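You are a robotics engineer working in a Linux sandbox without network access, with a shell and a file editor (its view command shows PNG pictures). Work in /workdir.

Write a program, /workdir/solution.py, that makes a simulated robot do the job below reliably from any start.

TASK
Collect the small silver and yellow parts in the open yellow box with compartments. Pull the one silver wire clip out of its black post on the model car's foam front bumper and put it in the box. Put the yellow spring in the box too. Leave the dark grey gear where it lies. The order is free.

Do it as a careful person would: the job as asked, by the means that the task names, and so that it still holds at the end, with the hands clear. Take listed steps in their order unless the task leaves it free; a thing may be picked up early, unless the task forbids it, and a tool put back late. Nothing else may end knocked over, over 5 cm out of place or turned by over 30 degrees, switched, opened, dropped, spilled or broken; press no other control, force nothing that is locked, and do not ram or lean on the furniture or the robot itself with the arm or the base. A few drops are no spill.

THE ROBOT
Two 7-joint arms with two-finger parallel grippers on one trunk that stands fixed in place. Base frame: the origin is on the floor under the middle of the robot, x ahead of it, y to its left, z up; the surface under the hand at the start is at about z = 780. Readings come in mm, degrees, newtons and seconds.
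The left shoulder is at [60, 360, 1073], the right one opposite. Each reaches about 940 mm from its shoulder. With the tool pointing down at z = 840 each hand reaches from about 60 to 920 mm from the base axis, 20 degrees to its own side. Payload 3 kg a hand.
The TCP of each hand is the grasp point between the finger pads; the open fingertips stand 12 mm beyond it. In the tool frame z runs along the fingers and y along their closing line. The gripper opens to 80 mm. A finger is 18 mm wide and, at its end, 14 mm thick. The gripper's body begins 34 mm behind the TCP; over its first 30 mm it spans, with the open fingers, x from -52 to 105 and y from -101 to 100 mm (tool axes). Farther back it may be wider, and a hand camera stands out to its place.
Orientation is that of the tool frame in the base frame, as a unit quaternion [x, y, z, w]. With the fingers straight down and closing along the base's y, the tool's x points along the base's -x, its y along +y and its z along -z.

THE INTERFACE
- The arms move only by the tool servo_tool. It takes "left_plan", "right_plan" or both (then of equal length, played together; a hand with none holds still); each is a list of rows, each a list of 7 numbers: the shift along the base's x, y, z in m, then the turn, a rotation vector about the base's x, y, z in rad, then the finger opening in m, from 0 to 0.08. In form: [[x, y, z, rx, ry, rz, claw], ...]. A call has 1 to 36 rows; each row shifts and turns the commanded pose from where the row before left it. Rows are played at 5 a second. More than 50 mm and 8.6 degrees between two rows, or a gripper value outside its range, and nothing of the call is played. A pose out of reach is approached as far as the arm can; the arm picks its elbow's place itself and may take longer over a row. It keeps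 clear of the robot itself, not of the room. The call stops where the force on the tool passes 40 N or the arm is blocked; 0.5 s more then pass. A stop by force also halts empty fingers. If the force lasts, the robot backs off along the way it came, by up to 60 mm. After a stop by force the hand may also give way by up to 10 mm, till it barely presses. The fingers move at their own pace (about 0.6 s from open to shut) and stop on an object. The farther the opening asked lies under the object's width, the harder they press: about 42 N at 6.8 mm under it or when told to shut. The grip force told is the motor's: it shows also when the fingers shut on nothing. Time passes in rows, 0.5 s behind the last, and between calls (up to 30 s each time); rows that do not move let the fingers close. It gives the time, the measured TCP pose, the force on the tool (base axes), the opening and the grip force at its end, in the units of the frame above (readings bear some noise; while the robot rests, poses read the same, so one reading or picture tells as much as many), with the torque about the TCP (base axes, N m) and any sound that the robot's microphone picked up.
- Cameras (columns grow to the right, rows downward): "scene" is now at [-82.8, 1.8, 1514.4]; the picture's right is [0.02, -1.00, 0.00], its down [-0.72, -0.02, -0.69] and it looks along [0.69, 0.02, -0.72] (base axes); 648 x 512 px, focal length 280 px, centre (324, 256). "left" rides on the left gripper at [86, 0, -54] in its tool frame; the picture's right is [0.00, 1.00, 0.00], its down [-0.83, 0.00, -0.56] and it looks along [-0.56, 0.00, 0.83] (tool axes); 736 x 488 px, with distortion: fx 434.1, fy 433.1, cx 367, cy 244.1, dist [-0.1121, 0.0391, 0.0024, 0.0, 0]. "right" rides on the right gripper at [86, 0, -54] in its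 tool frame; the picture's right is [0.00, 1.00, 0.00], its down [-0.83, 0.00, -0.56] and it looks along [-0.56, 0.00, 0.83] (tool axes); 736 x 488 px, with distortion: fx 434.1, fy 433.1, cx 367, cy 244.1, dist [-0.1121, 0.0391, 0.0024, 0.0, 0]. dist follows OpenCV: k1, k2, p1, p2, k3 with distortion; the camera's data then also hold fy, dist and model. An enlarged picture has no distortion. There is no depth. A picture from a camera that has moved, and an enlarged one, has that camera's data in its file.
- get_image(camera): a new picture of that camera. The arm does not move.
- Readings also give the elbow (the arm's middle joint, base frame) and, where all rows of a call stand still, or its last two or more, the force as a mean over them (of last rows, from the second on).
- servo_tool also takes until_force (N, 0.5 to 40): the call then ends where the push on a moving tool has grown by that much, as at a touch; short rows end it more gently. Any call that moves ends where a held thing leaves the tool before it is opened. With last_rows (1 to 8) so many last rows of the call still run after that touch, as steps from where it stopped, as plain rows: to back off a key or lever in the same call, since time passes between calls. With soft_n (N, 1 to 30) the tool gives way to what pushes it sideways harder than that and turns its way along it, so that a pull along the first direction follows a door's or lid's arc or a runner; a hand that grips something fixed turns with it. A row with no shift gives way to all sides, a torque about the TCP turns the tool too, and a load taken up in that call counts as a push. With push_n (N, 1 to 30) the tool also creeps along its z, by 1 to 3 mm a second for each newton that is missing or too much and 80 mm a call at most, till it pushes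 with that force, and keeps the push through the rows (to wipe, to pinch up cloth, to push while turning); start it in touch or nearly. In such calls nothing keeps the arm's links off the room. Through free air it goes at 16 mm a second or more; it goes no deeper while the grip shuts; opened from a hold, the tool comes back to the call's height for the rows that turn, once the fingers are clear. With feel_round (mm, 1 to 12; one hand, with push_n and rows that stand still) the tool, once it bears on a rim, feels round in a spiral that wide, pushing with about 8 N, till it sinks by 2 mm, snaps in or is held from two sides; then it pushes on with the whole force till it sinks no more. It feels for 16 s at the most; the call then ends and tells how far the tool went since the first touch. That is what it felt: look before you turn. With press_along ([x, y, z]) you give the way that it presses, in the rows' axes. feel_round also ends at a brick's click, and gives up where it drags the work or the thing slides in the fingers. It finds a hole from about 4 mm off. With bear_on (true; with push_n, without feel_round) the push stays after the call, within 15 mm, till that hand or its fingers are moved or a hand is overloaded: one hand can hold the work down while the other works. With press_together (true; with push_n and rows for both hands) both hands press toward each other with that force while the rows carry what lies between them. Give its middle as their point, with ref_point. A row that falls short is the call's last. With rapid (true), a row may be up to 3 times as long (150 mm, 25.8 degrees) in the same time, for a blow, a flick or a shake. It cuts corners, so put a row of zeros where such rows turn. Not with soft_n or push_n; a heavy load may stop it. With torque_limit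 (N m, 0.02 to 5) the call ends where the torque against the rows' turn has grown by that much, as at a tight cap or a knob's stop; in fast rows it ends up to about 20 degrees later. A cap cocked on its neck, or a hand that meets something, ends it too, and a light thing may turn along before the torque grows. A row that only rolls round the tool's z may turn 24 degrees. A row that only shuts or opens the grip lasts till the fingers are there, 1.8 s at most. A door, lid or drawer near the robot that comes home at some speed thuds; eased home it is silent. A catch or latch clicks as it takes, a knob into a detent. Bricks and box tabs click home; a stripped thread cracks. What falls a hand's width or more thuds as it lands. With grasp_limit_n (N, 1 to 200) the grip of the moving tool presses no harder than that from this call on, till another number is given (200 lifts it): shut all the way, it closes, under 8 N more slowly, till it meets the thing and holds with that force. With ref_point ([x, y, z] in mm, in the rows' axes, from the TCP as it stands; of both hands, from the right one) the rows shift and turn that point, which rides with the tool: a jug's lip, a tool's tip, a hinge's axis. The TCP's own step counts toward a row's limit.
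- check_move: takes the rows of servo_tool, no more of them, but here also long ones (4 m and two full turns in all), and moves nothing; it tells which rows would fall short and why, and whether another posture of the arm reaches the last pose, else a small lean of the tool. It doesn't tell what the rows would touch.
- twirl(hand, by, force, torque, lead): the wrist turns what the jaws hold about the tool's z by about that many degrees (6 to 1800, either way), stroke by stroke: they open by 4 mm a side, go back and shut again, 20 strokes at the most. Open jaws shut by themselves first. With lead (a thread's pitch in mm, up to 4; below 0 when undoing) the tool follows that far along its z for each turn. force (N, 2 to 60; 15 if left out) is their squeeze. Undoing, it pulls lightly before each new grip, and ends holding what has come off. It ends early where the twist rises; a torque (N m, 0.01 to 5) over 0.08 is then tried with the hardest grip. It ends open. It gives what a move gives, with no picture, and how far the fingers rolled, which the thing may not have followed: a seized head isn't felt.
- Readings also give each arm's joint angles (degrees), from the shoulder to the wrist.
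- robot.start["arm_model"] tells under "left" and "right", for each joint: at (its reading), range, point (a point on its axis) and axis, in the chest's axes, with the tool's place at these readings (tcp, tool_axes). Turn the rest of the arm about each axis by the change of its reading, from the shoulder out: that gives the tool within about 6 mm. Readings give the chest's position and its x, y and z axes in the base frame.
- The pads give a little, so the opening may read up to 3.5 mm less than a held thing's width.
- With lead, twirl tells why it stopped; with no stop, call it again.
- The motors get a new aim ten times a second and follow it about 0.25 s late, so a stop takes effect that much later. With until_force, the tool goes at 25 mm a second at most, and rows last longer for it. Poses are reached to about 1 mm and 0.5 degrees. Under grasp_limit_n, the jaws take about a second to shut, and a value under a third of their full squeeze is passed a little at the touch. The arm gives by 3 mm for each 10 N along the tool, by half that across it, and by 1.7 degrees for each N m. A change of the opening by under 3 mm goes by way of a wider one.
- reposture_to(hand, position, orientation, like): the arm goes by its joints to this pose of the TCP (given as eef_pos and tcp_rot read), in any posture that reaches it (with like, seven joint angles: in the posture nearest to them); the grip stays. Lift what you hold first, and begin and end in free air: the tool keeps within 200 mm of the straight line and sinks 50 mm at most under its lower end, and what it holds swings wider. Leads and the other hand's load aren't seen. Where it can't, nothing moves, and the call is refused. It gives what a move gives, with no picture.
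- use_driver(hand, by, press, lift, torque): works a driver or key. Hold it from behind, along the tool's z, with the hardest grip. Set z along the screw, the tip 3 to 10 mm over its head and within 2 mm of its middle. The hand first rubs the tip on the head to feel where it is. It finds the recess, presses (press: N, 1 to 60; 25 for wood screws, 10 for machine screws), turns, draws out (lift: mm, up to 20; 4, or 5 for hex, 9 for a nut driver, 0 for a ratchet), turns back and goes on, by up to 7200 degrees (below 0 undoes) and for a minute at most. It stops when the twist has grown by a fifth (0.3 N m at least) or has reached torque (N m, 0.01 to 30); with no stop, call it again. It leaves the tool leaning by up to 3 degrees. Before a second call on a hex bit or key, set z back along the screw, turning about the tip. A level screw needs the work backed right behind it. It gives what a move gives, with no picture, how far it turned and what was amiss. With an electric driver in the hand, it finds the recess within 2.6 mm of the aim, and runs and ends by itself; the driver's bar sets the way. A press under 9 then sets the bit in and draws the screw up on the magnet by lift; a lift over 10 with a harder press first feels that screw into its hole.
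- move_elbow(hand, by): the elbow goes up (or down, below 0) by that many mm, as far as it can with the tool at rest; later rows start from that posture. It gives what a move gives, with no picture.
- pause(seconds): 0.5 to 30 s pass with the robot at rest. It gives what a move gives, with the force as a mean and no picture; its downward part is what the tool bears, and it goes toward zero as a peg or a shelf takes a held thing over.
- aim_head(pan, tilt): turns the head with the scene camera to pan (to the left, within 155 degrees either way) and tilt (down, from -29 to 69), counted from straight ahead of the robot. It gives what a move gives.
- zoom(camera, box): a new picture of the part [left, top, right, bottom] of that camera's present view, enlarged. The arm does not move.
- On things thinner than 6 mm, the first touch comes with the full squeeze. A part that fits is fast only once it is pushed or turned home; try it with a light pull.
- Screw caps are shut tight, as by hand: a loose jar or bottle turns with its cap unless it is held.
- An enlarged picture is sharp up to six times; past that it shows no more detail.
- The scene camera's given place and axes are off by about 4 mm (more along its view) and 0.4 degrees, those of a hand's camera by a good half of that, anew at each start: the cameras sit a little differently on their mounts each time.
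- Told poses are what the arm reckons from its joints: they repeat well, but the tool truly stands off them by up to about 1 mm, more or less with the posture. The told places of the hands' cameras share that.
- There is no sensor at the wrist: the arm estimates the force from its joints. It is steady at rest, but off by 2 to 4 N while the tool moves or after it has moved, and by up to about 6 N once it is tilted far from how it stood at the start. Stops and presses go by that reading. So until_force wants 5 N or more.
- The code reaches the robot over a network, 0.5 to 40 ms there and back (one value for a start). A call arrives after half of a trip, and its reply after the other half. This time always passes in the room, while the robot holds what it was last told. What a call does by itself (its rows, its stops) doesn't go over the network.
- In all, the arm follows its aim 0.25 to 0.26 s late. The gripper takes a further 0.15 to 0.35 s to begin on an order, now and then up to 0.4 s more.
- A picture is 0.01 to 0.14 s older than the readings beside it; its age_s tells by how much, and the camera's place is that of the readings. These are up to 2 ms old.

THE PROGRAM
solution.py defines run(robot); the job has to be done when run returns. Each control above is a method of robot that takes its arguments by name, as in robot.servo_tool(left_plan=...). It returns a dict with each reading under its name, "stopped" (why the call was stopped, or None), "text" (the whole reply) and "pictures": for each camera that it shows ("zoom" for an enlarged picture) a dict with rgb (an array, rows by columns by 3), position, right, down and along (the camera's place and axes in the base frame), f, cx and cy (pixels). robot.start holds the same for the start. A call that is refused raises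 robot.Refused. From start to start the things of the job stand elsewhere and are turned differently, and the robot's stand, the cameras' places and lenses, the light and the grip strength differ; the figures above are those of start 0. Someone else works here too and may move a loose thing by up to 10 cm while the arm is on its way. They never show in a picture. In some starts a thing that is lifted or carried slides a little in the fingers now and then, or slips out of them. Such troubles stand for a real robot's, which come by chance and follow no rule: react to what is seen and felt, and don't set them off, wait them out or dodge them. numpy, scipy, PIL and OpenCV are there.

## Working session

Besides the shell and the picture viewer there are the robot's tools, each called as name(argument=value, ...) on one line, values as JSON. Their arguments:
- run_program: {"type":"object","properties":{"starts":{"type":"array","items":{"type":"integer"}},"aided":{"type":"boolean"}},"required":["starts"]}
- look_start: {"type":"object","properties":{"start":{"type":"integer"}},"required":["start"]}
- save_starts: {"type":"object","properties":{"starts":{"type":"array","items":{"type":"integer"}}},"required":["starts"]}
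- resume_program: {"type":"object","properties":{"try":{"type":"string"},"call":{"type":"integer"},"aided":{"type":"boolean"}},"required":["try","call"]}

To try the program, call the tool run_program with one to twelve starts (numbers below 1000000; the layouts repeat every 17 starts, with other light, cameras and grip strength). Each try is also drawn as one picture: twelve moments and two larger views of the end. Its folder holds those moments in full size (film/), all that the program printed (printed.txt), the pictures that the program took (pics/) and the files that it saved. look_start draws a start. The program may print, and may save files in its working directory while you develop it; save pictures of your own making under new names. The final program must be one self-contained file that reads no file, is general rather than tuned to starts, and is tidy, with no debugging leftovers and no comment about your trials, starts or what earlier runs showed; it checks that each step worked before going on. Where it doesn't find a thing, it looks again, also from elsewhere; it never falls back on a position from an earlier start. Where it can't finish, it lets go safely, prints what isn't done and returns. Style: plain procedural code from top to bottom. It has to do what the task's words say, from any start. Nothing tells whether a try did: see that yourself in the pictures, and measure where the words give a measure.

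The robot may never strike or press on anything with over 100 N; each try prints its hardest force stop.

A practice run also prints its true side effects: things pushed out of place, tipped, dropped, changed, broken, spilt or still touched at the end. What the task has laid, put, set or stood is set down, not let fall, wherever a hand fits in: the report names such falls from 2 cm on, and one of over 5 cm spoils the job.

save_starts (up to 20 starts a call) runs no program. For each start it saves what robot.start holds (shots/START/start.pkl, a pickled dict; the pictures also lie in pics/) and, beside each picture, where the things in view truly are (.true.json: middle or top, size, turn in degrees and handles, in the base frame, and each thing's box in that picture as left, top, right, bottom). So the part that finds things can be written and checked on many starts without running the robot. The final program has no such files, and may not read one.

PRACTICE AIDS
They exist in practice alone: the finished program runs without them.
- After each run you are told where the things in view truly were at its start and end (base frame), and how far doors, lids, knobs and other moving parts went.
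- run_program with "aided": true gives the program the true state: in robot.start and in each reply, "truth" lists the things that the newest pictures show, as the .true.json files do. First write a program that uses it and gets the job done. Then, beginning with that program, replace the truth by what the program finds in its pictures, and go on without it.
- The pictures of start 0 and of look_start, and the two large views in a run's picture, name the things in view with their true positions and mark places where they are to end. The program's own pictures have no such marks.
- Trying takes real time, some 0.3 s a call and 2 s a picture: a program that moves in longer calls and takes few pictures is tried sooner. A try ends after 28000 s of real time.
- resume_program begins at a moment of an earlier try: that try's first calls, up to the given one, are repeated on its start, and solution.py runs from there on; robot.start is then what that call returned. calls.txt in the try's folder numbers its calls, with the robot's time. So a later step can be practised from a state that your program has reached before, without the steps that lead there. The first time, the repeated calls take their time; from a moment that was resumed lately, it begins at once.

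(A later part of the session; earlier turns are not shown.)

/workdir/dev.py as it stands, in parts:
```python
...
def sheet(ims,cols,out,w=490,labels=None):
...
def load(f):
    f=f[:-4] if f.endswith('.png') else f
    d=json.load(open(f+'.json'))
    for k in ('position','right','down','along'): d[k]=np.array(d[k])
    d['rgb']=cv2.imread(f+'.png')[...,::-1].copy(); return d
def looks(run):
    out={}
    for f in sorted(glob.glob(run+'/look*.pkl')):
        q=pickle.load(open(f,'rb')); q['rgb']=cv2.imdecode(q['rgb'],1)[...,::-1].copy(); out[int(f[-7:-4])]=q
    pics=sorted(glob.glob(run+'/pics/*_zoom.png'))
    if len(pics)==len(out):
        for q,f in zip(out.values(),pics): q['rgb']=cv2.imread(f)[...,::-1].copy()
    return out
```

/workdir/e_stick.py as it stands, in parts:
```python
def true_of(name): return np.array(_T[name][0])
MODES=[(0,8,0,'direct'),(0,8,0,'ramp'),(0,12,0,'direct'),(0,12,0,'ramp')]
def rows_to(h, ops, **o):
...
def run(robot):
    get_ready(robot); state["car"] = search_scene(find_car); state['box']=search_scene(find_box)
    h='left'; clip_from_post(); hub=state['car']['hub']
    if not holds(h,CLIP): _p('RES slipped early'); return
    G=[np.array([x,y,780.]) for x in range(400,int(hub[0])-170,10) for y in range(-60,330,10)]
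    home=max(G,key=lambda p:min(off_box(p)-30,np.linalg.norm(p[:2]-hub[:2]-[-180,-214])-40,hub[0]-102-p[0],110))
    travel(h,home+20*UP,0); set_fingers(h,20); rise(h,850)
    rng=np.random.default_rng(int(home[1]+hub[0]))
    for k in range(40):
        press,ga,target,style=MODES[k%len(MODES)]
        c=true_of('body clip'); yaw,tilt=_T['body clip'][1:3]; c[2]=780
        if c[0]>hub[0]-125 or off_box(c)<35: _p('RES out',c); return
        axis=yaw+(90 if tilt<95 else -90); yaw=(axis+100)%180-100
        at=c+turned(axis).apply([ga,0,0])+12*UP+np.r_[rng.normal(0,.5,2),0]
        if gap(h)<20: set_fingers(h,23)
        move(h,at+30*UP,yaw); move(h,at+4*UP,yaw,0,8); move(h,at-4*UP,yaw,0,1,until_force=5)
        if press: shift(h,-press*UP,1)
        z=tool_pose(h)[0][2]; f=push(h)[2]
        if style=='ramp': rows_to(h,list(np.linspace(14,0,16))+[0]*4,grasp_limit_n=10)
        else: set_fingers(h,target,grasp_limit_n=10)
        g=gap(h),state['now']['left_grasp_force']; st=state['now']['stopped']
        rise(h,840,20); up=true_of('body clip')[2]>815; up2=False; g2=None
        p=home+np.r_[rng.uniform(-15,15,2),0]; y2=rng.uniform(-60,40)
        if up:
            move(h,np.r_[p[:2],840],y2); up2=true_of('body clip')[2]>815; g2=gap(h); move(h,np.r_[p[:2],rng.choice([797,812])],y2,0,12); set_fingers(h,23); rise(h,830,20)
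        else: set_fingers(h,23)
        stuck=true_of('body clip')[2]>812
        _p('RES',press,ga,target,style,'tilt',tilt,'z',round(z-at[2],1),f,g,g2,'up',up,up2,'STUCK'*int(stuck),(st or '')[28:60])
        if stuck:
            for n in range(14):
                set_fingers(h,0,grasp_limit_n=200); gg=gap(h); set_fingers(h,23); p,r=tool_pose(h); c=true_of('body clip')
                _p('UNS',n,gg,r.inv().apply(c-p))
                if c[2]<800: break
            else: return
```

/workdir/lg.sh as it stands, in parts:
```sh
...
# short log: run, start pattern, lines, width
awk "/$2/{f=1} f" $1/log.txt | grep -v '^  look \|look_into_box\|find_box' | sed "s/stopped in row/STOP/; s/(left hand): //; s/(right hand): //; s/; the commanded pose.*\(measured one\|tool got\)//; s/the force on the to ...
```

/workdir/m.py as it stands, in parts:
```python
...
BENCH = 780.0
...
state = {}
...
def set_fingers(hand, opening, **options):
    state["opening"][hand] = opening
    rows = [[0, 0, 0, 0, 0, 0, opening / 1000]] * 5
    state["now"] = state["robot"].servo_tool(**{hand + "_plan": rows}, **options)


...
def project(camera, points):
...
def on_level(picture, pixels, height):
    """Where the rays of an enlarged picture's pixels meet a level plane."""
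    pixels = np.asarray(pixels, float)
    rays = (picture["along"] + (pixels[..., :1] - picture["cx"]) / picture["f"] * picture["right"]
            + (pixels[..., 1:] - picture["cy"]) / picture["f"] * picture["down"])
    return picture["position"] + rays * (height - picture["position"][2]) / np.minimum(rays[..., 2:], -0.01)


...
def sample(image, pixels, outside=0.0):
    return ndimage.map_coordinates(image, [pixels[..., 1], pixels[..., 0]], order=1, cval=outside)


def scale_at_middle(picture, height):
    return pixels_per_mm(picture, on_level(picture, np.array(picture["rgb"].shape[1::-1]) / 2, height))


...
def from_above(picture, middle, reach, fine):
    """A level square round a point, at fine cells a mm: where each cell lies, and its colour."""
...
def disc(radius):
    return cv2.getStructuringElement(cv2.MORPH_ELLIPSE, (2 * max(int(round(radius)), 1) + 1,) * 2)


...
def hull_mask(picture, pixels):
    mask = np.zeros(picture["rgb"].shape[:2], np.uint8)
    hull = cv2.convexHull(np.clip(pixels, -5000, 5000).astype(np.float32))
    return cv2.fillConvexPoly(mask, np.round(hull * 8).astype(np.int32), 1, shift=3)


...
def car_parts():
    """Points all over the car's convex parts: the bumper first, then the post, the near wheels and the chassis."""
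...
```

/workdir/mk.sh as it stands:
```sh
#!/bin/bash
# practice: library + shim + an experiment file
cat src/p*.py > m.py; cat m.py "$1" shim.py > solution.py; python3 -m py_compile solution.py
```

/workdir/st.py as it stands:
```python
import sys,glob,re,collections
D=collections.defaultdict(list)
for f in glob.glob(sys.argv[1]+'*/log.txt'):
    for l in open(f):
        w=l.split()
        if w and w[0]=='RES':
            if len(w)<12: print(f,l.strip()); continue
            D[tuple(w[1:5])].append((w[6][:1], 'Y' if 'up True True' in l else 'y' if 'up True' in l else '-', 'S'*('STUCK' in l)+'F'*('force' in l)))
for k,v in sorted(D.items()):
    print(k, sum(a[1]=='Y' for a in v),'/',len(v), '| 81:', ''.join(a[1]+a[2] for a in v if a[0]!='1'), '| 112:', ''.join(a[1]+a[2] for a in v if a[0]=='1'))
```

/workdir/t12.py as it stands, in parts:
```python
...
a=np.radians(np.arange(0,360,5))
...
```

```bash
cd /workdir && grep -h RES runs/032*/log.txt | grep -v 'up True True' | cut -c1-120; echo; grep -h RES runs/032*/log.txt | grep 'up True True' | awk '{print $3, $7, $11, $13}' | tr -d '(,' | sort | uniq -c | awk '{printf "%s×[%s %s %s→%s] ", $1,$2,$3,$4,$5}'; echo; grep -h '^#' runs/0{23,24}*/log.txt | grep -o ' w 0\.[0-9] [0-9.]*' | awk '{print $2}' | sort | uniq -c
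python3 - <<'E'
s=open('e_stick.py').read()
s=s.replace("MODES=[(0,8,0,'direct'),(0,8,0,'ramp'),(0,12,0,'direct'),(0,12,0,'ramp')]","MODES=[(0,12,0,'direct'),(0,15,0,'direct'),(0,12,0,'soft')]")
s=s.replace("else: set_fingers(h,target,grasp_limit_n=10)","else: set_fingers(h,target,grasp_limit_n=5 if style=='soft' else 10)").replace('range(40)','range(60)').replace('range(14)','range(3)')
s=s.replace("        axis=yaw+","        if tilt<95: ga-=3\n        axis=yaw+")
open('e_stick.py','w').write(s)
E
./mk.sh e_stick.py
```

```text
RES 0 12 0 ramp tilt 81 z 0.3 0.4 (1.2, 0.0) None up False False  ): the held thing left the tool;
RES 0 12 0 direct tilt 81 z 0.3 0.7 (0.4, 13.3) 0.0 up True False  

2×[12 112 0.2→0.2] 1×[12 112 0.4→0.4] 4×[12 112 0.6→0.6] 6×[12 112 0.8→0.8] 2×[12 81 0.0→0.0] 2×[12 81 0.2→0.2] 3×[12 81 0.4→0.4] 1×[12 81 0.4→0.8] 1×[12 81 0.6→0.6] 2×[8 112 0.2→0.2] 4×[8 112 0.4→0.4] 2×[8 112 0.6→0.6] 7×[8 112 0.8→0.8] 1×[8 112 1.2→1.2] 1×[8 112 3.9→3.9] 1×[8 81 0.0→0.0] 1×[8 81 0.2→0.2] 1×[8 81 0.2→0.4] 1×[8 81 0.4→0.2] 3×[8 81 0.4→0.4] 1×[8 81 0.6→0.6] 4×[8 81 0.8→0.8] 
     58 0.0
      3 0.1
      4 0.3
      4 0.4
      4 0.6
      2 0.7
      4 0.8
```

run_program(starts=[3,5,9], aided=true)

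```text
start 3: the program ran to its end; ended at 404 s after 237 calls; force stops 1, the hardest at 40 N; side effects: clip is still touched; picture: runs/033_start3/film.png
truly, at the start (base frame, mm): front left body pad middle [840.0, 137.0, 922.0], turned to -0.0 degrees (shut -12.0, open 12.0); body clip middle [836.0, 137.0, 912.0], turned -90.0 degrees; parts tray middle [416.0, -99.0, 795.0], turned -144.0 degrees; shock spring middle [570.0, -160.0, 802.0], turned -90.0 degrees; rear left body pad middle [800.0, -334.0, 955.0], turned to -0.0 degrees (shut -12.0, open 12.0); rear left wheel nut middle [750.0, -276.0, 880.0], turned -90.0 degrees; rear left wheel hub middle [762.0, -276.0, 880.0], turned to 0.0 degrees (shut 0.0, open 360.0); rear left wheel middle [772.0, -276.0, 880.0], turned -90.0 degrees; rear left tyre warmer middle [772.0, -276.0, 879.0], turned -90.0 degrees; pinion gear middle [510.0, -260.0, 787.0], turned -90.0 degrees; front left wheel nut middle [750.0, 54.0, 880.0], turned -90.0 degrees; front left wheel hub middle [762.0, 54.0, 880.0], turned to -0.0 degrees (shut 0.0, open 360.0); front left wheel middle [772.0, 54.0, 880.0], turned -90.0 degrees; front left tyre warmer middle [772.0, 54.0, 879.0], turned -90.0 degrees; dry grass stalk middle [697.0, -347.0, 784.0], turned -112.0 degrees; front left steering knuckle middle [782.0, 54.0, 882.0], turned to 0.0 degrees (shut -18.0, open 18.0)
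truly, at the end (base frame, mm): front left body pad middle [840.0, 137.0, 922.0], turned to -0.9 degrees (shut -12.0, open 12.0); body clip middle [416.0, 142.0, 822.0], turned -119.0 degrees; parts tray middle [416.0, -99.0, 795.0], turned -144.0 degrees; shock spring middle [570.0, -160.0, 802.0], turned -90.0 degrees; front left wheel nut middle [750.0, 54.0, 880.0], turned -90.0 degrees; front left wheel hub middle [762.0, 54.0, 880.0], turned to -0.0 degrees (shut 0.0, open 360.0); front left wheel middle [772.0, 54.0, 880.0], turned -90.0 degrees; front left tyre warmer middle [771.0, 54.0, 879.0], turned -90.0 degrees; front left steering knuckle middle [782.0, 54.0, 882.0], turned to 0.0 degrees (shut -18.0, open 18.0); pinion gear middle [510.0, -260.0, 787.0], turned -90.0 degrees; plastic shaving middle [826.0, 171.0, 784.0], turned -140.0 degrees; hex driver middle [747.0, -584.0, 792.0], turned 4.0 degrees; hex driver middle [750.0, -552.0, 792.0], turned 1.0 degrees; dusting brush middle [780.0, 340.0, 791.0], turned -4.0 degrees; hex driver middle [753.0, -520.0, 792.0], turned -2.0 degrees
truly, parts that move: front left body pad turns from -12 (shut) to 12 (open) degrees: -0 at the start, -0.9 to 0.2 on the way, -0.9 at the end; rear left body pad turns from -12 (shut) to 12 (open) degrees: -0 at the start, -0 to -0 on the way, -0 at the end; rear left wheel hub turns from 0 (shut) to 360 (open) degrees: 0 at the start, 0 to 0 on the way, 0 at the end; front left wheel hub turns from 0 (shut) to 360 (open) degrees: -0 at the start, -0 to -0 on the way, -0 at the end; front left steering knuckle turns from -18 (shut) to 18 (open) degrees: 0 at the start, 0 to 0 on the way, 0 at the end; left battery strap turns from 0 (shut) to 100 (open) degrees: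 -0 at the start, -0 to -0 on the way, -0 at the end; motor fan rotor turns from 0 (shut) to 360 (open) degrees: 0 at the start, 0 to 0 on the way, -0 at the end; middle body pad turns from -4 (shut) to 44 (open) degrees: -0 at the start, -0 to -0 on the way, -0 at the end

start 5: the program ran to its end; ended at 476 s after 287 calls; force stops 3, the hardest at 40 N; side effects: clip is still touched; picture: runs/033_start5/film.png
truly, at the start (base frame, mm): front left body pad middle [790.0, 137.0, 922.0], turned to -0.0 degrees (shut -12.0, open 12.0); body clip middle [786.0, 137.0, 912.0], turned -90.0 degrees; parts tray middle [342.0, -80.0, 795.0], turned -154.0 degrees; shock spring middle [520.0, -160.0, 802.0], turned -90.0 degrees; rear left wheel nut middle [700.0, -276.0, 880.0], turned -90.0 degrees; rear left wheel hub middle [711.0, -276.0, 880.0], turned to 0.0 degrees (shut 0.0, open 360.0); rear left wheel middle [722.0, -276.0, 880.0], turned -90.0 degrees; rear left tyre warmer middle [721.0, -276.0, 879.0], turned -90.0 degrees; black battery plug middle [788.0, -104.0, 888.0], turned -90.0 degrees; left battery strap middle [803.0, -165.0, 881.0], turned to -0.0 degrees (shut 0.0, open 100.0); battery pack middle [803.0, -170.0, 867.0], turned -90.0 degrees; motor fan rotor middle [779.0, -50.0, 876.0], turned to 0.0 degrees (shut 0.0, open 360.0); black battery lead middle [836.0, -81.0, 923.0]; leaf crumb middle [715.0, -246.0, 784.0], turned -112.0 degrees; pinion gear middle [460.0, -260.0, 787.0], turned -90.0 degrees; leaf crumb middle [721.0, -287.0, 784.0], turned -112.0 degrees
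truly, at the end (base frame, mm): front left body pad middle [790.0, 137.0, 922.0], turned to -0.6 degrees (shut -12.0, open 12.0); body clip middle [408.0, 155.0, 821.0], turned 119.0 degrees; parts tray middle [342.0, -80.0, 795.0], turned -154.0 degrees; shock spring middle [520.0, -160.0, 802.0], turned -90.0 degrees; front left wheel nut middle [700.0, 54.0, 880.0], turned -90.0 degrees; front left wheel hub middle [712.0, 54.0, 880.0], turned to -0.0 degrees (shut 0.0, open 360.0); front left wheel middle [722.0, 54.0, 880.0], turned -90.0 degrees; front left tyre warmer middle [722.0, 54.0, 879.0], turned -90.0 degrees; front left steering knuckle middle [732.0, 54.0, 882.0], turned to 0.0 degrees (shut -18.0, open 18.0); dusting brush middle [730.0, 340.0, 791.0], turned -4.0 degrees; hex driver middle [697.0, -584.0, 792.0], turned 4.0 degrees; hex driver middle [700.0, -552.0, 792.0], turned 1.0 degrees; hex driver middle [703.0, -520.0, 792.0], turned -2.0 degrees; sponge middle [710.0, 460.0, 796.0]; wheel wrench middle [660.0, -660.0, 793.0], turned -6.0 degrees; pinion gear middle [460.0, -260.0, 787.0], turned -90.0 degrees
truly, parts that move: front left body pad turns from -12 (shut) to 12 (open) degrees: -0 at the start, -0.7 to -0 on the way, -0.6 at the end; rear left wheel hub turns from 0 (shut) to 360 (open) degrees: 0 at the start, 0 to 0 on the way, 0 at the end; left battery strap turns from 0 (shut) to 100 (open) degrees: -0 at the start, -0 to -0 on the way, -0 at the end; motor fan rotor turns from 0 (shut) to 360 (open) degrees: 0 at the start, 0 to 0 on the way, 0 at the end; front left wheel hub turns from 0 (shut) to 360 (open) degrees: -0 at the start, -0 to -0 on the way, -0 at the end; front left steering knuckle turns from -18 (shut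) to 18 (open) degrees: 0 at the start, 0 to 0 on the way, 0 at the end; front right body pad turns from -12 (shut) to 12 (open) degrees: -0 at the start, -0 to -0 on the way, -0 at the end; car power button slides from 0 (shut) to 2 (open) mm: -0 at the start, -0 to -0 on the way, -0 at the end

start 9: the program ran to its end; ended at 118 s after 75 calls; force stops 0; side effects: clip is still touched; picture: runs/033_start9/film.png
truly, at the start (base frame, mm): front left body pad middle [740.0, 187.0, 922.0], turned to -0.0 degrees (shut -12.0, open 12.0); body clip middle [736.0, 187.0, 912.0], turned -90.0 degrees; parts tray middle [389.0, 305.0, 795.0], turned -29.0 degrees; shock spring middle [470.0, -110.0, 802.0], turned -90.0 degrees; socket screw middle [405.0, 284.0, 786.0], turned 132.0 degrees; socket screw middle [457.0, 324.0, 786.0], turned -24.0 degrees; socket screw middle [434.0, 271.0, 786.0], turned -14.0 degrees; socket screw middle [409.0, 355.0, 786.0], turned 153.0 degrees; pinion gear middle [410.0, -210.0, 787.0], turned -90.0 degrees; front left wheel nut middle [650.0, 104.0, 880.0], turned -90.0 degrees; front left wheel hub middle [662.0, 104.0, 880.0], turned to -0.0 degrees (shut 0.0, open 360.0); rear left wheel nut middle [650.0, -226.0, 880.0], turned -90.0 degrees; front left wheel middle [672.0, 104.0, 880.0], turned -90.0 degrees; front left tyre warmer middle [672.0, 104.0, 879.0], turned -90.0 degrees; front left steering knuckle middle [682.0, 104.0, 882.0], turned to 0.0 degrees (shut -18.0, open 18.0); rear left wheel middle [672.0, -226.0, 880.0], turned -90.0 degrees
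truly, at the end (base frame, mm): front left body pad middle [740.0, 187.0, 922.0], turned to 0.3 degrees (shut -12.0, open 12.0); body clip middle [398.0, 11.0, 819.0], turned 71.0 degrees; parts tray middle [389.0, 305.0, 795.0], turned -29.0 degrees; shock spring middle [470.0, -110.0, 802.0], turned -90.0 degrees; pinion gear middle [410.0, -210.0, 787.0], turned -90.0 degrees; socket screw middle [434.0, 271.0, 786.0], turned -14.0 degrees; socket screw middle [405.0, 284.0, 786.0], turned 132.0 degrees; front left wheel nut middle [650.0, 104.0, 880.0], turned -90.0 degrees; front left wheel hub middle [662.0, 104.0, 880.0], turned to -0.0 degrees (shut 0.0, open 360.0); front left wheel middle [672.0, 104.0, 880.0], turned -90.0 degrees; front left tyre warmer middle [671.0, 104.0, 879.0], turned -90.0 degrees; front left steering knuckle middle [682.0, 104.0, 882.0], turned to 0.0 degrees (shut -18.0, open 18.0); socket screw middle [457.0, 324.0, 786.0], turned -24.0 degrees; socket screw middle [409.0, 355.0, 786.0], turned 153.0 degrees; motor fan rotor middle [729.0, 0.0, 876.0], turned to 0.0 degrees (shut 0.0, open 360.0); black battery plug middle [738.0, -54.0, 888.0], turned -90.0 degrees
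truly, parts that move: front left body pad turns from -12 (shut) to 12 (open) degrees: -0 at the start, -0 to 0.3 on the way, 0.3 at the end; front left wheel hub turns from 0 (shut) to 360 (open) degrees: -0 at the start, -0 to -0 on the way, -0 at the end; front left steering knuckle turns from -18 (shut) to 18 (open) degrees: 0 at the start, 0 to 0 on the way, 0 at the end; rear left body pad turns from -12 (shut) to 12 (open) degrees: -0 at the start, -0 to -0 on the way, -0 at the end; motor fan rotor turns from 0 (shut) to 360 (open) degrees: 0 at the start, 0 to 0 on the way, 0 at the end; middle body pad turns from -4 (shut) to 44 (open) degrees: -0 at the start, -0 to -0 on the way, -0 at the end; car power button slides from 0 (shut) to 2 (open) mm: -0 at the start, -0 to -0 on the way, -0 at the end; front right body pad turns from -12 (shut) to 12 (open) degrees: -0 at the start, -0 to -0 on the way, -0 at the end
```

```bash
cd /workdir; python3 st.py runs/033; grep -h 'UNS\|STUCK' runs/033*/log.txt; grep -h RES runs/033*/log.txt | grep 'up True' | sed 's/.*(\([0-9.]*\), .*/\1/' | sort -n | uniq -c | tr -s ' \n' ' '; echo; grep -h RES runs/033*/log.txt | grep -v 'up True True' | cut -c1-120
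```

```text
('0', '12', '0', 'direct') 16 / 16 | 81: YYYYYY | 112: YYYYYYSYYYYS
('0', '12', '0', 'soft') 11 / 11 | 81:  | 112: YYYYYYYYYYY
('0', '15', '0', 'direct') 10 / 11 | 81:  | 112: Y-FYYYYYYYYY
('0', '9', '0', 'direct') 9 / 10 | 81: YYSYYYYYYYy | 112: 
('0', '9', '0', 'soft') 6 / 6 | 81: YYYYYY | 112: 
RES 0 12 0 direct tilt 112 z 0.0 1.7 (0.0, 16.5) 0.0 up True True STUCK 
UNS 0 0.0 [-10.6  14.5   8. ]
UNS 1 0.0 [-10.6  14.5   8. ]
UNS 2 0.0 [-10.6  14.5   8. ]
RES 0 12 0 direct tilt 112 z 0.6 0.7 (0.0, 17.4) 0.0 up True True STUCK 
UNS 0 0.0 [ 10.8 -13.3   8.9]
UNS 1 0.0 [ 10.8 -13.3   8.9]
UNS 2 0.0 [ 10.8 -13.3   8.9]
RES 0 9 0 direct tilt 81 z 0.0 -1.2 (0.6, 11.6) 0.6 up True True STUCK 
UNS 0 0.4 [-8.2 -9.8 11.2]
UNS 1 0.4 [ -7.4 -10.5  11.2]
UNS 2 0.4 [ -7.4 -10.5  11.2]
 8 0.0 10 0.2 15 0.4 8 0.6 11 0.8 1 1.2 
RES 0 9 0 direct tilt 81 z 0.2 -0.8 (0.4, 14.3) 0.0 up True False  
RES 0 15 0 direct tilt 112 z 0.6 2.3 (4.0, 1.8) None up False False  : the force on the tool passed i
```

```bash
cd /workdir && grep -h -A1 'left the tool' runs/0{12,15,18,19,20}_*/log.txt | grep '^#' | sed 's/ F \[[^]]*\]//; s/q7 [-0-9.]* //; s/stopped in row//; s/; the commanded pose[^[{]*//' | cut -c1-190 | head -40; echo; for s in $(seq 17 28); do echo -n "$s: "; awk '/fit_loop/{f=1} /lower_into_box/{if(f)exit} f' runs/020_start$s/log.txt | grep -o ' w [0-9.]*' | awk '{printf "%s ",$2}'; echo; done
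```

```text
#32 t43.2 l n7 [610.3, 201.8, 933.7] w 0.0 31.5  5 (left hand): the held thing left the tool{'body clip': ([704.0, 300.0, 787.0], -109.0, 112, [778.0, 796.0])}
#32 t42.3 l n7 [659.7, 97.3, 932.8] w 0.0 26.4  7 (left hand): the held thing left the tool['heard: thud'] {'body clip': ([761.0, 46.0, 784.0], -142.0, 81, [776.0, 791.0])}
#172 t170.6 r n4 [568.8, -209.8, 874.8] w 0.0 17.8  4 (right hand): the held thing left the tool{'shock spring': ([584.0, -255.0, 790.0], 157.0, 90, [775.0, 806.0])}
#173 t172.2 r n5 [568.6, -210.2, 1000.0] w 0.0 17.9   
#32 t41.6 l n7 [620.9, 147.5, 934.1] w 0.0 29.2  7 (left hand): the held thing left the tool['heard: thud'] {'body clip': ([729.0, 210.0, 787.0], -6.0, 112, [778.0, 796.0])}
#72 t92.7 r n18 [475.7, 128.7, 874.5] w 0.0 12.5  15 (right hand): the held thing left the tool{'shock spring': ([514.0, -7.0, 802.0], -62.0, 0, [780.0, 825.0])}
#99 t125.3 l n11 [469.1, 153.1, 875.9] w 0.0 8.6  10 (left hand): the held thing left the tool{'shock spring': ([465.0, 44.0, 790.0], -58.0, 90, [775.0, 806.0])}
#34 t48.9 l n16 [459.1, 16.1, 876.1] w 0.0 30.6  11 (left hand): the held thing left the tool{'body clip': ([465.0, -8.0, 781.0], 105.0, 81, [773.0, 788.0])}
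#35 t57.9 l n35 [417.1, -166.2, 795.9] w 0.0 32.4   
#210 t294.8 l n1 [678.3, 179.2, 798.8] w 0.0 16.3  1 (left hand): the held thing left the tool{'body clip': ([674.0, 186.0, 787.0], -7.0, 109, [778.0, 795.0])}
#211 t296.3 l n16 [672.0, 193.0, 799.2] w 0.0 16.3  5 (left hand): the force on the tool changed by as much as was asked{'body clip': ([666.0, 191.0, 787.0], -25.0, 112, [778.0, 796.0])}
#31 t42.3 l n9 [734.6, 188.0, 923.5] w 0.0 29.6  9 (left hand): the held thing left the tool['heard: thud'] {'body clip': ([733.0, 213.0, 787.0], 144.0, 112, [778.0, 796.0])}
#112 t128.7 r n4 [569.5, -209.6, 875.1] w 0.0 20.8  4 (right hand): the held thing left the tool{'shock spring': ([571.0, -247.0, 790.0], 179.0, 90, [775.0, 806.0])}
#113 t130.0 r n4 [569.4, -209.6, 990.5] w 0.0 20.9   
#32 t42.7 l n6 [598.0, 242.7, 889.9] w 0.0 28.4  6 (left hand): the held thing left the tool['heard: thud'] {'body clip': ([647.0, 396.0, 783.0], -117.0, 90, [778.0, 788.0])}
#73 t97.0 r n4 [520.3, -210.0, 874.8] w 0.0 19.0  4 (right hand): the held thing left the tool{'shock spring': ([506.0, -173.0, 790.0], -160.0, 90, [775.0, 806.0])}
#74 t98.3 r n4 [519.4, -209.7, 989.7] w 0.0 19.1   
#34 t49.8 l n32 [419.4, 145.1, 876.2] w 1.0 0.9  20 (left hand): the held thing left the tool['heard: thud'] {'body clip': ([500.0, 29.0, 784.0], 57.0, 111, [775.0, 793.0])}
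#34 t48.1 l n22 [448.3, 193.2, 875.8] w 0.0 1.2  21 (left hand): the held thing left the tool{'body clip': ([449.0, 181.0, 788.0], 34.0, 112, [779.0, 797.0])}

17: 23.5 23.5 8.7 8.7 8.7 8.7 8.7 8.7 8.7 8.7 8.7 8.7 14.6 14.6 
18: 23.6 23.6 9.2 9.2 9.2 9.2 9.2 0.0 0.0 0.0 0.0 0.0 29.0 29.0 29.0 29.0 29.0 23.0 23.0 23.0 23.0 1.8 1.8 1.8 1.8 1.8 14.8 14.8 
19: 24.1 24.1 8.6 8.6 8.6 8.6 8.6 8.6 0.0 0.0 0.0 0.0 0.0 0.0 0.0 0.0 0.0 0.0 0.0 0.0 0.0 0.0 0.0 0.0 0.0 0.0 0.0 0.0 0.0 0.0 0.0 0.0 0.0 0.0 0.0 0.0 0.0 0.0 0.0 0.0 0.0 79.9 42.1 42.1 42.1 42.1 42.1 36.0 36.0 36.0 36.0 20.2 20.2 20.2 20.2 20.2 34.2 34.2 
20: 23.7 23.7 8.9 8.9 8.9 8.9 8.9 8.9 8.9 8.9 8.9 8.9 14.8 14.8 
21: 24.0 24.0 8.8 8.8 8.8 8.8 8.8 8.8 8.8 8.8 8.8 8.8 14.8 14.8 
22: 24.3 24.3 8.6 8.6 8.6 8.6 8.6 8.6 8.6 8.6 8.6 8.6 14.6 14.6 
23: 23.9 23.9 8.7 8.7 8.7 8.7 8.7 8.7 8.7 8.7 8.7 8.7 14.6 14.6 
24: 24.1 24.1 8.9 8.9 8.9 8.9 8.9 8.9 8.9 8.9 8.9 8.9 14.8 14.8 
25: 23.9 23.9 8.6 8.6 8.6 8.6 8.6 8.6 8.6 1.0 
26: 23.8 23.8 8.6 8.6 8.6 8.6 8.6 8.6 8.6 8.6 8.6 8.6 14.8 14.8 
27: 24.4 24.4 8.4 8.4 8.4 8.4 8.4 8.4 8.4 8.4 8.4 8.4 14.5 14.5 
28: 24.1 24.1 9.1 9.1 9.1 9.1 9.1 9.1 9.1 0.0 
```

```bash
cd /workdir && grep -h 'left the tool' runs/03[23]_*/log.txt | grep '^#' | sed 's/ F \[[^]]*\]//; s/q7 [-0-9.]* //; s/stopped in row//; s/; the commanded pose[^[{]*//' | cut -c1-190 | head; python3 - <<'E'
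import json,glob,numpy as np
for f in sorted(glob.glob('shots/*/**/*.true.json',recursive=True))[:400]:
    d=json.load(open(f)); d=d if isinstance(d,list) else d.get('things',d)
    for t in d:
        if t['name'] in('pit mat','sponge'): print(f,t)
E
grep -h -o "pit mat middle[^;]*" runs/*/printed.txt | head -2; python3 - <<'E'
import dev,m,numpy as np,cv2,glob
# the mat's near edge and left end in head pictures
for s in (0,3,5):
    p=dev.load(glob.glob(f'shots/{s}/**/*scene.png',recursive=True)[0])
    xs=np.arange(500,700,1.0); 
    pts=np.array([[x,0,781] for x in xs]); v=m.sample(p['rgb'].mean(2),m.project(p,pts)); g=np.diff(v); print(s,'edge x',xs[np.argmin(np.convolve(g,np.ones(3),'same'))])
E
```

```text
#64 t105.8 l n20 [395.9, 151.4, 792.2] w 1.2 0.0  15 (left hand): the held thing left the tool{'body clip': ([390.0, 137.0, 782.0], -21.0, 85, [775.0, 790.0])}
#65 t106.8 l n4 [395.3, 150.9, 800.9] w 0.0 24.2  3 (left hand): the held thing left the tool{'body clip': ([391.0, 130.0, 781.0], 20.0, 81, [773.0, 788.0])}
#151 t272.1 l n20 [407.2, 135.5, 792.1] w 0.0 29.6  17 (left hand): the held thing left the tool{'body clip': ([420.0, 147.0, 781.0], 131.0, 80, [773.0, 789.0])}
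#162 t289.9 l n7 [391.4, 151.2, 839.8] w 0.0 5.8  7 (left hand): the held thing left the tool{'body clip': ([423.0, 111.0, 781.0], -149.0, 81, [773.0, 788.0])}
#63 t104.0 l n20 [402.8, 153.7, 792.4] w 0.2 35.9  17 (left hand): the held thing left the tool{'body clip': ([392.0, 155.0, 784.0], 84.0, 110, [775.0, 793.0])}
#154 t284.9 l n20 [395.3, 37.9, 792.1] w 0.4 6.6  18 (left hand): the held thing left the tool{'body clip': ([401.0, 47.0, 782.0], 154.0, 78, [773.0, 792.0])}
#226 t423.4 l n20 [407.4, 40.6, 792.1] w 0.4 23.0  18 (left hand): the held thing left the tool{'body clip': ([415.0, 44.0, 785.0], -82.0, 98, [778.0, 793.0])}
#174 t290.9 l n11 [396.4, 150.8, 839.2] w 0.0 8.2  11 (left hand): the held thing left the tool{'body clip': ([383.0, 112.0, 784.0], -30.0, 112, [775.0, 793.0])}
0 edge x 550.0
3 edge x 651.0
5 edge x 550.0
```

```bash
cd /workdir && grep -n 'look left\|RES\|CASE' runs/023_start5/log.txt | tail -32 | cut -c1-100 | tr '\n' ';'
```

```text
541:  look left 557;543:  look left 559;545:  look left 561;547:  look left 563;553:  look left 569;555:  look left 571;557:  look left 573;559:  look left 575;563:  look left 579;565:  look left 581;571:  look left 587;577:  look left 593;579:  look left 595;581:  look left 597;583:  look left 599;587:  look left 603;589:  look left 605;593:  look left 609;597:  look left 614;599:  look left 616;606:  look left 622;608:  look left 624;617:RES [0.4 0. ] 0.9 left ((180, 0), 23, '', 'gap', 23.8, 'dz', (17.7)) False [ -7.2 361.2 784. ] (;619:  look left 634;621:  look left 636;625:  look left 640;629:  look left 645;631:  look left 647;633:  look left 649;640:  look left 655;642:  look left 657;645:RES [0.4 0. ] 0.94 left None False [ -7.2 361.2 784. ] (-27.0, 112);
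```

```bash
cd /workdir && python3 - <<'E'
import dev,m,numpy as np,glob
out=[];lab=[]
for r in sorted(glob.glob('runs/023_start*'))+['runs/020_start19']:
    L=dev.looks(r); n=0
    for k,q in L.items():
        if q['name']=='scene' or q['car'] is None: continue
        mid=m.on_level(q,np.array(q['rgb'].shape[1::-1])/2,783); d=mid-q['car']['hub']
        if -60<d[0]<170 and 200<d[1]<420 and m.scale_at_middle(q,783)<3 and n<2 and (not lab or lab[-1][:-4]!=r[5:] or k>int(lab[-1][-3:])+25):
            out.append(q['rgb']); lab.append(f'{r[5:]} {k:03d}'); n+=1
print(lab); dev.sheet(out[:9],3,'v/a.png',480,lab)
E
```

```text
['023_start3 095', '023_start4 115', '023_start4 175', '023_start5 086', '023_start5 164']
```

View /workdir/v/a.png

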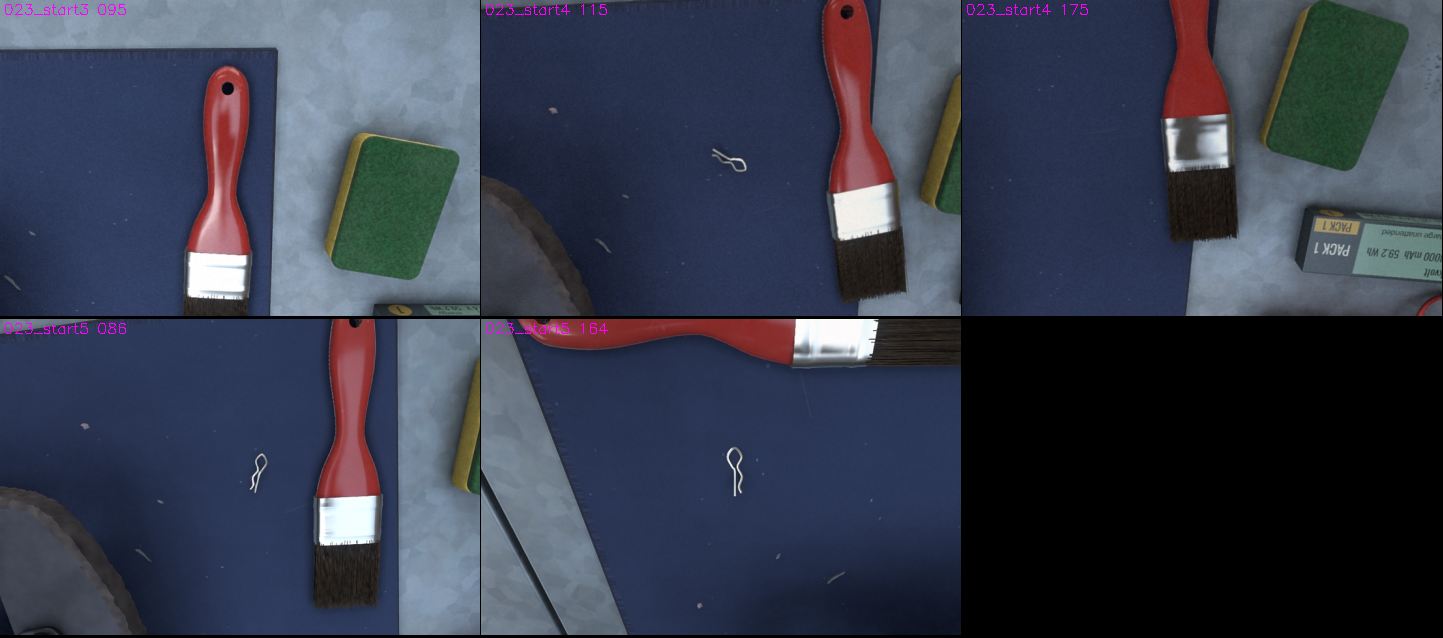

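```bash
cd /workdir && cat > t18.py <<'E'
import dev,m,numpy as np,glob,cv2,pickle,random
from m import *
def things(picture, middle):
    places, image = from_above(picture, np.r_[middle[:2], BENCH + 12], 120, 1.0)
    red, green, blue = np.log(image + 10).transpose(2, 0, 1)
    light = image.mean(2)
    dark = light < 0.6 * cv2.morphologyEx(light, cv2.MORPH_CLOSE, disc(22))
    warm = (np.maximum(red, green) > blue + 0.1) & (np.minimum(red, green) < np.log(90))
    car = np.max([hull_mask(picture, project(picture, part)) for part in car_parts()], 0)
    free = sample(cv2.dilate(car, disc(12)), project(picture, places)) == 0
    mask = ((dark | warm) & free).astype(np.uint8)
    mask = cv2.morphologyEx(cv2.morphologyEx(mask, cv2.MORPH_CLOSE, disc(2)), cv2.MORPH_OPEN, disc(7))
    mask = cv2.morphologyEx(mask, cv2.MORPH_CLOSE, disc(20))
    v=image.astype(np.uint8).copy(); v[cv2.morphologyEx(mask,cv2.MORPH_GRADIENT,disc(1))>0]=(0,255,255)
    return v[::-1,::-1], np.percentile(np.maximum(red, green)-blue,[20,50,80]).round(2)
out=[];lab=[];random.seed(2)
for r in sorted(glob.glob('runs/023_start*'))+sorted(glob.glob('runs/020_start*')):
    c=[]
    for f in sorted(glob.glob(r+'/look*.pkl')):
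        q=pickle.load(open(f,'rb'))
        if q['name']=='scene' or q['car'] is None: continue
        q['rgb']=cv2.imdecode(q['rgb'],1)[...,::-1].copy()
        mid=m.on_level(q,np.array(q['rgb'].shape[1::-1])/2,783); d=mid-q['car']['hub']
        if m.scale_at_middle(q,783)<2.6 and np.linalg.norm(mid[:2]-q['box'][:2])>40: c.append((q,mid,f))
    random.shuffle(c)
    for q,mid,f in c[:3 if '023' in r else 1]:
        m.state.update(car=q['car'],box=q['box']); v,w=things(q,mid); out.append(v); lab.append(f[14:16]+str(w))
print(len(out))
ims=[cv2.putText(np.ascontiguousarray(v),l,(2,12),0,0.4,(255,0,255),1) for v,l in zip(out,lab)]
while len(ims)%6: ims.append(ims[0]*0)
cv2.imwrite('v/a.png',np.vstack([np.hstack(ims[i:i+6]) for i in range(0,len(ims),6)])[...,::-1])
E
python3 t18.py
```

```text
Traceback (most recent call last):
  File "/workdir/t18.py", line 24, in <module>
    if m.scale_at_middle(q,783)<2.6 and np.linalg.norm(mid[:2]-q['box'][:2])>40: c.append((q,mid,f))
                                                               ~~~~~~~~^^^^
TypeError: 'NoneType' object is not subscriptable
```

View /workdir/v/a.png

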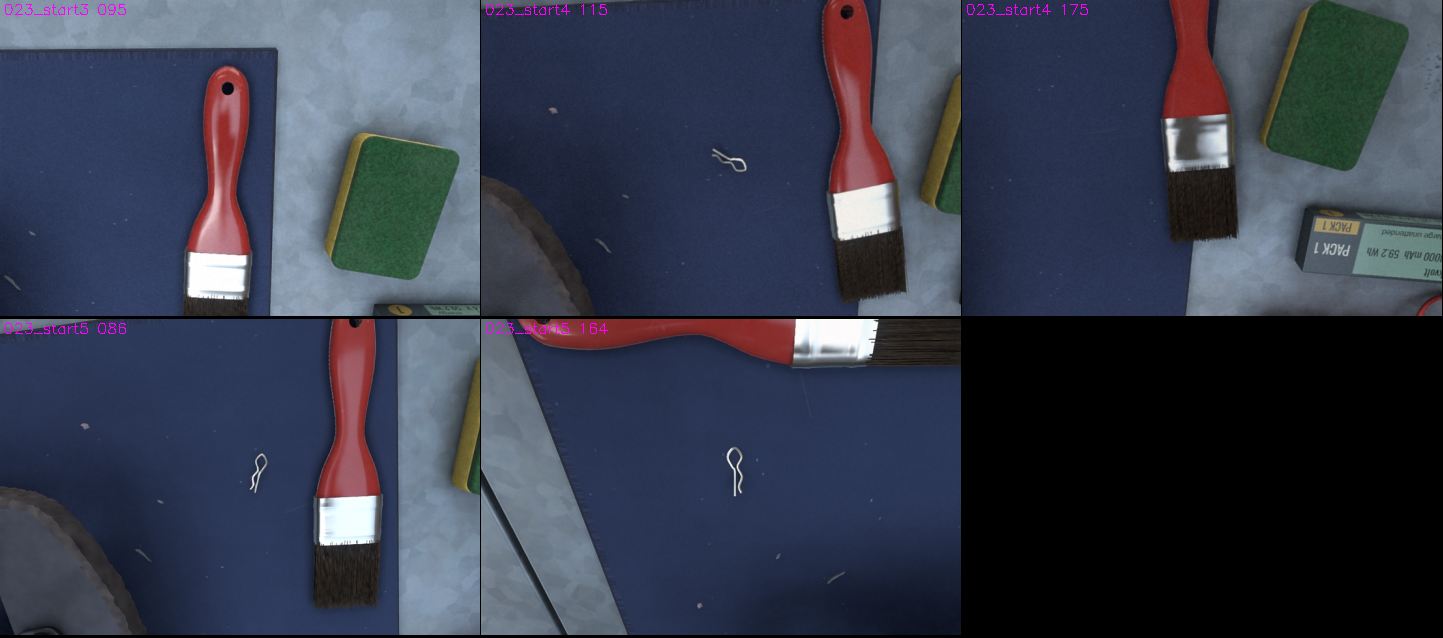

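```bash
cd /workdir && sed -i "s/or q\['car'\] is None: continue/or q['car'] is None or q['box'] is None: continue/" t18.py && python3 t18.py
```

```text
30
```

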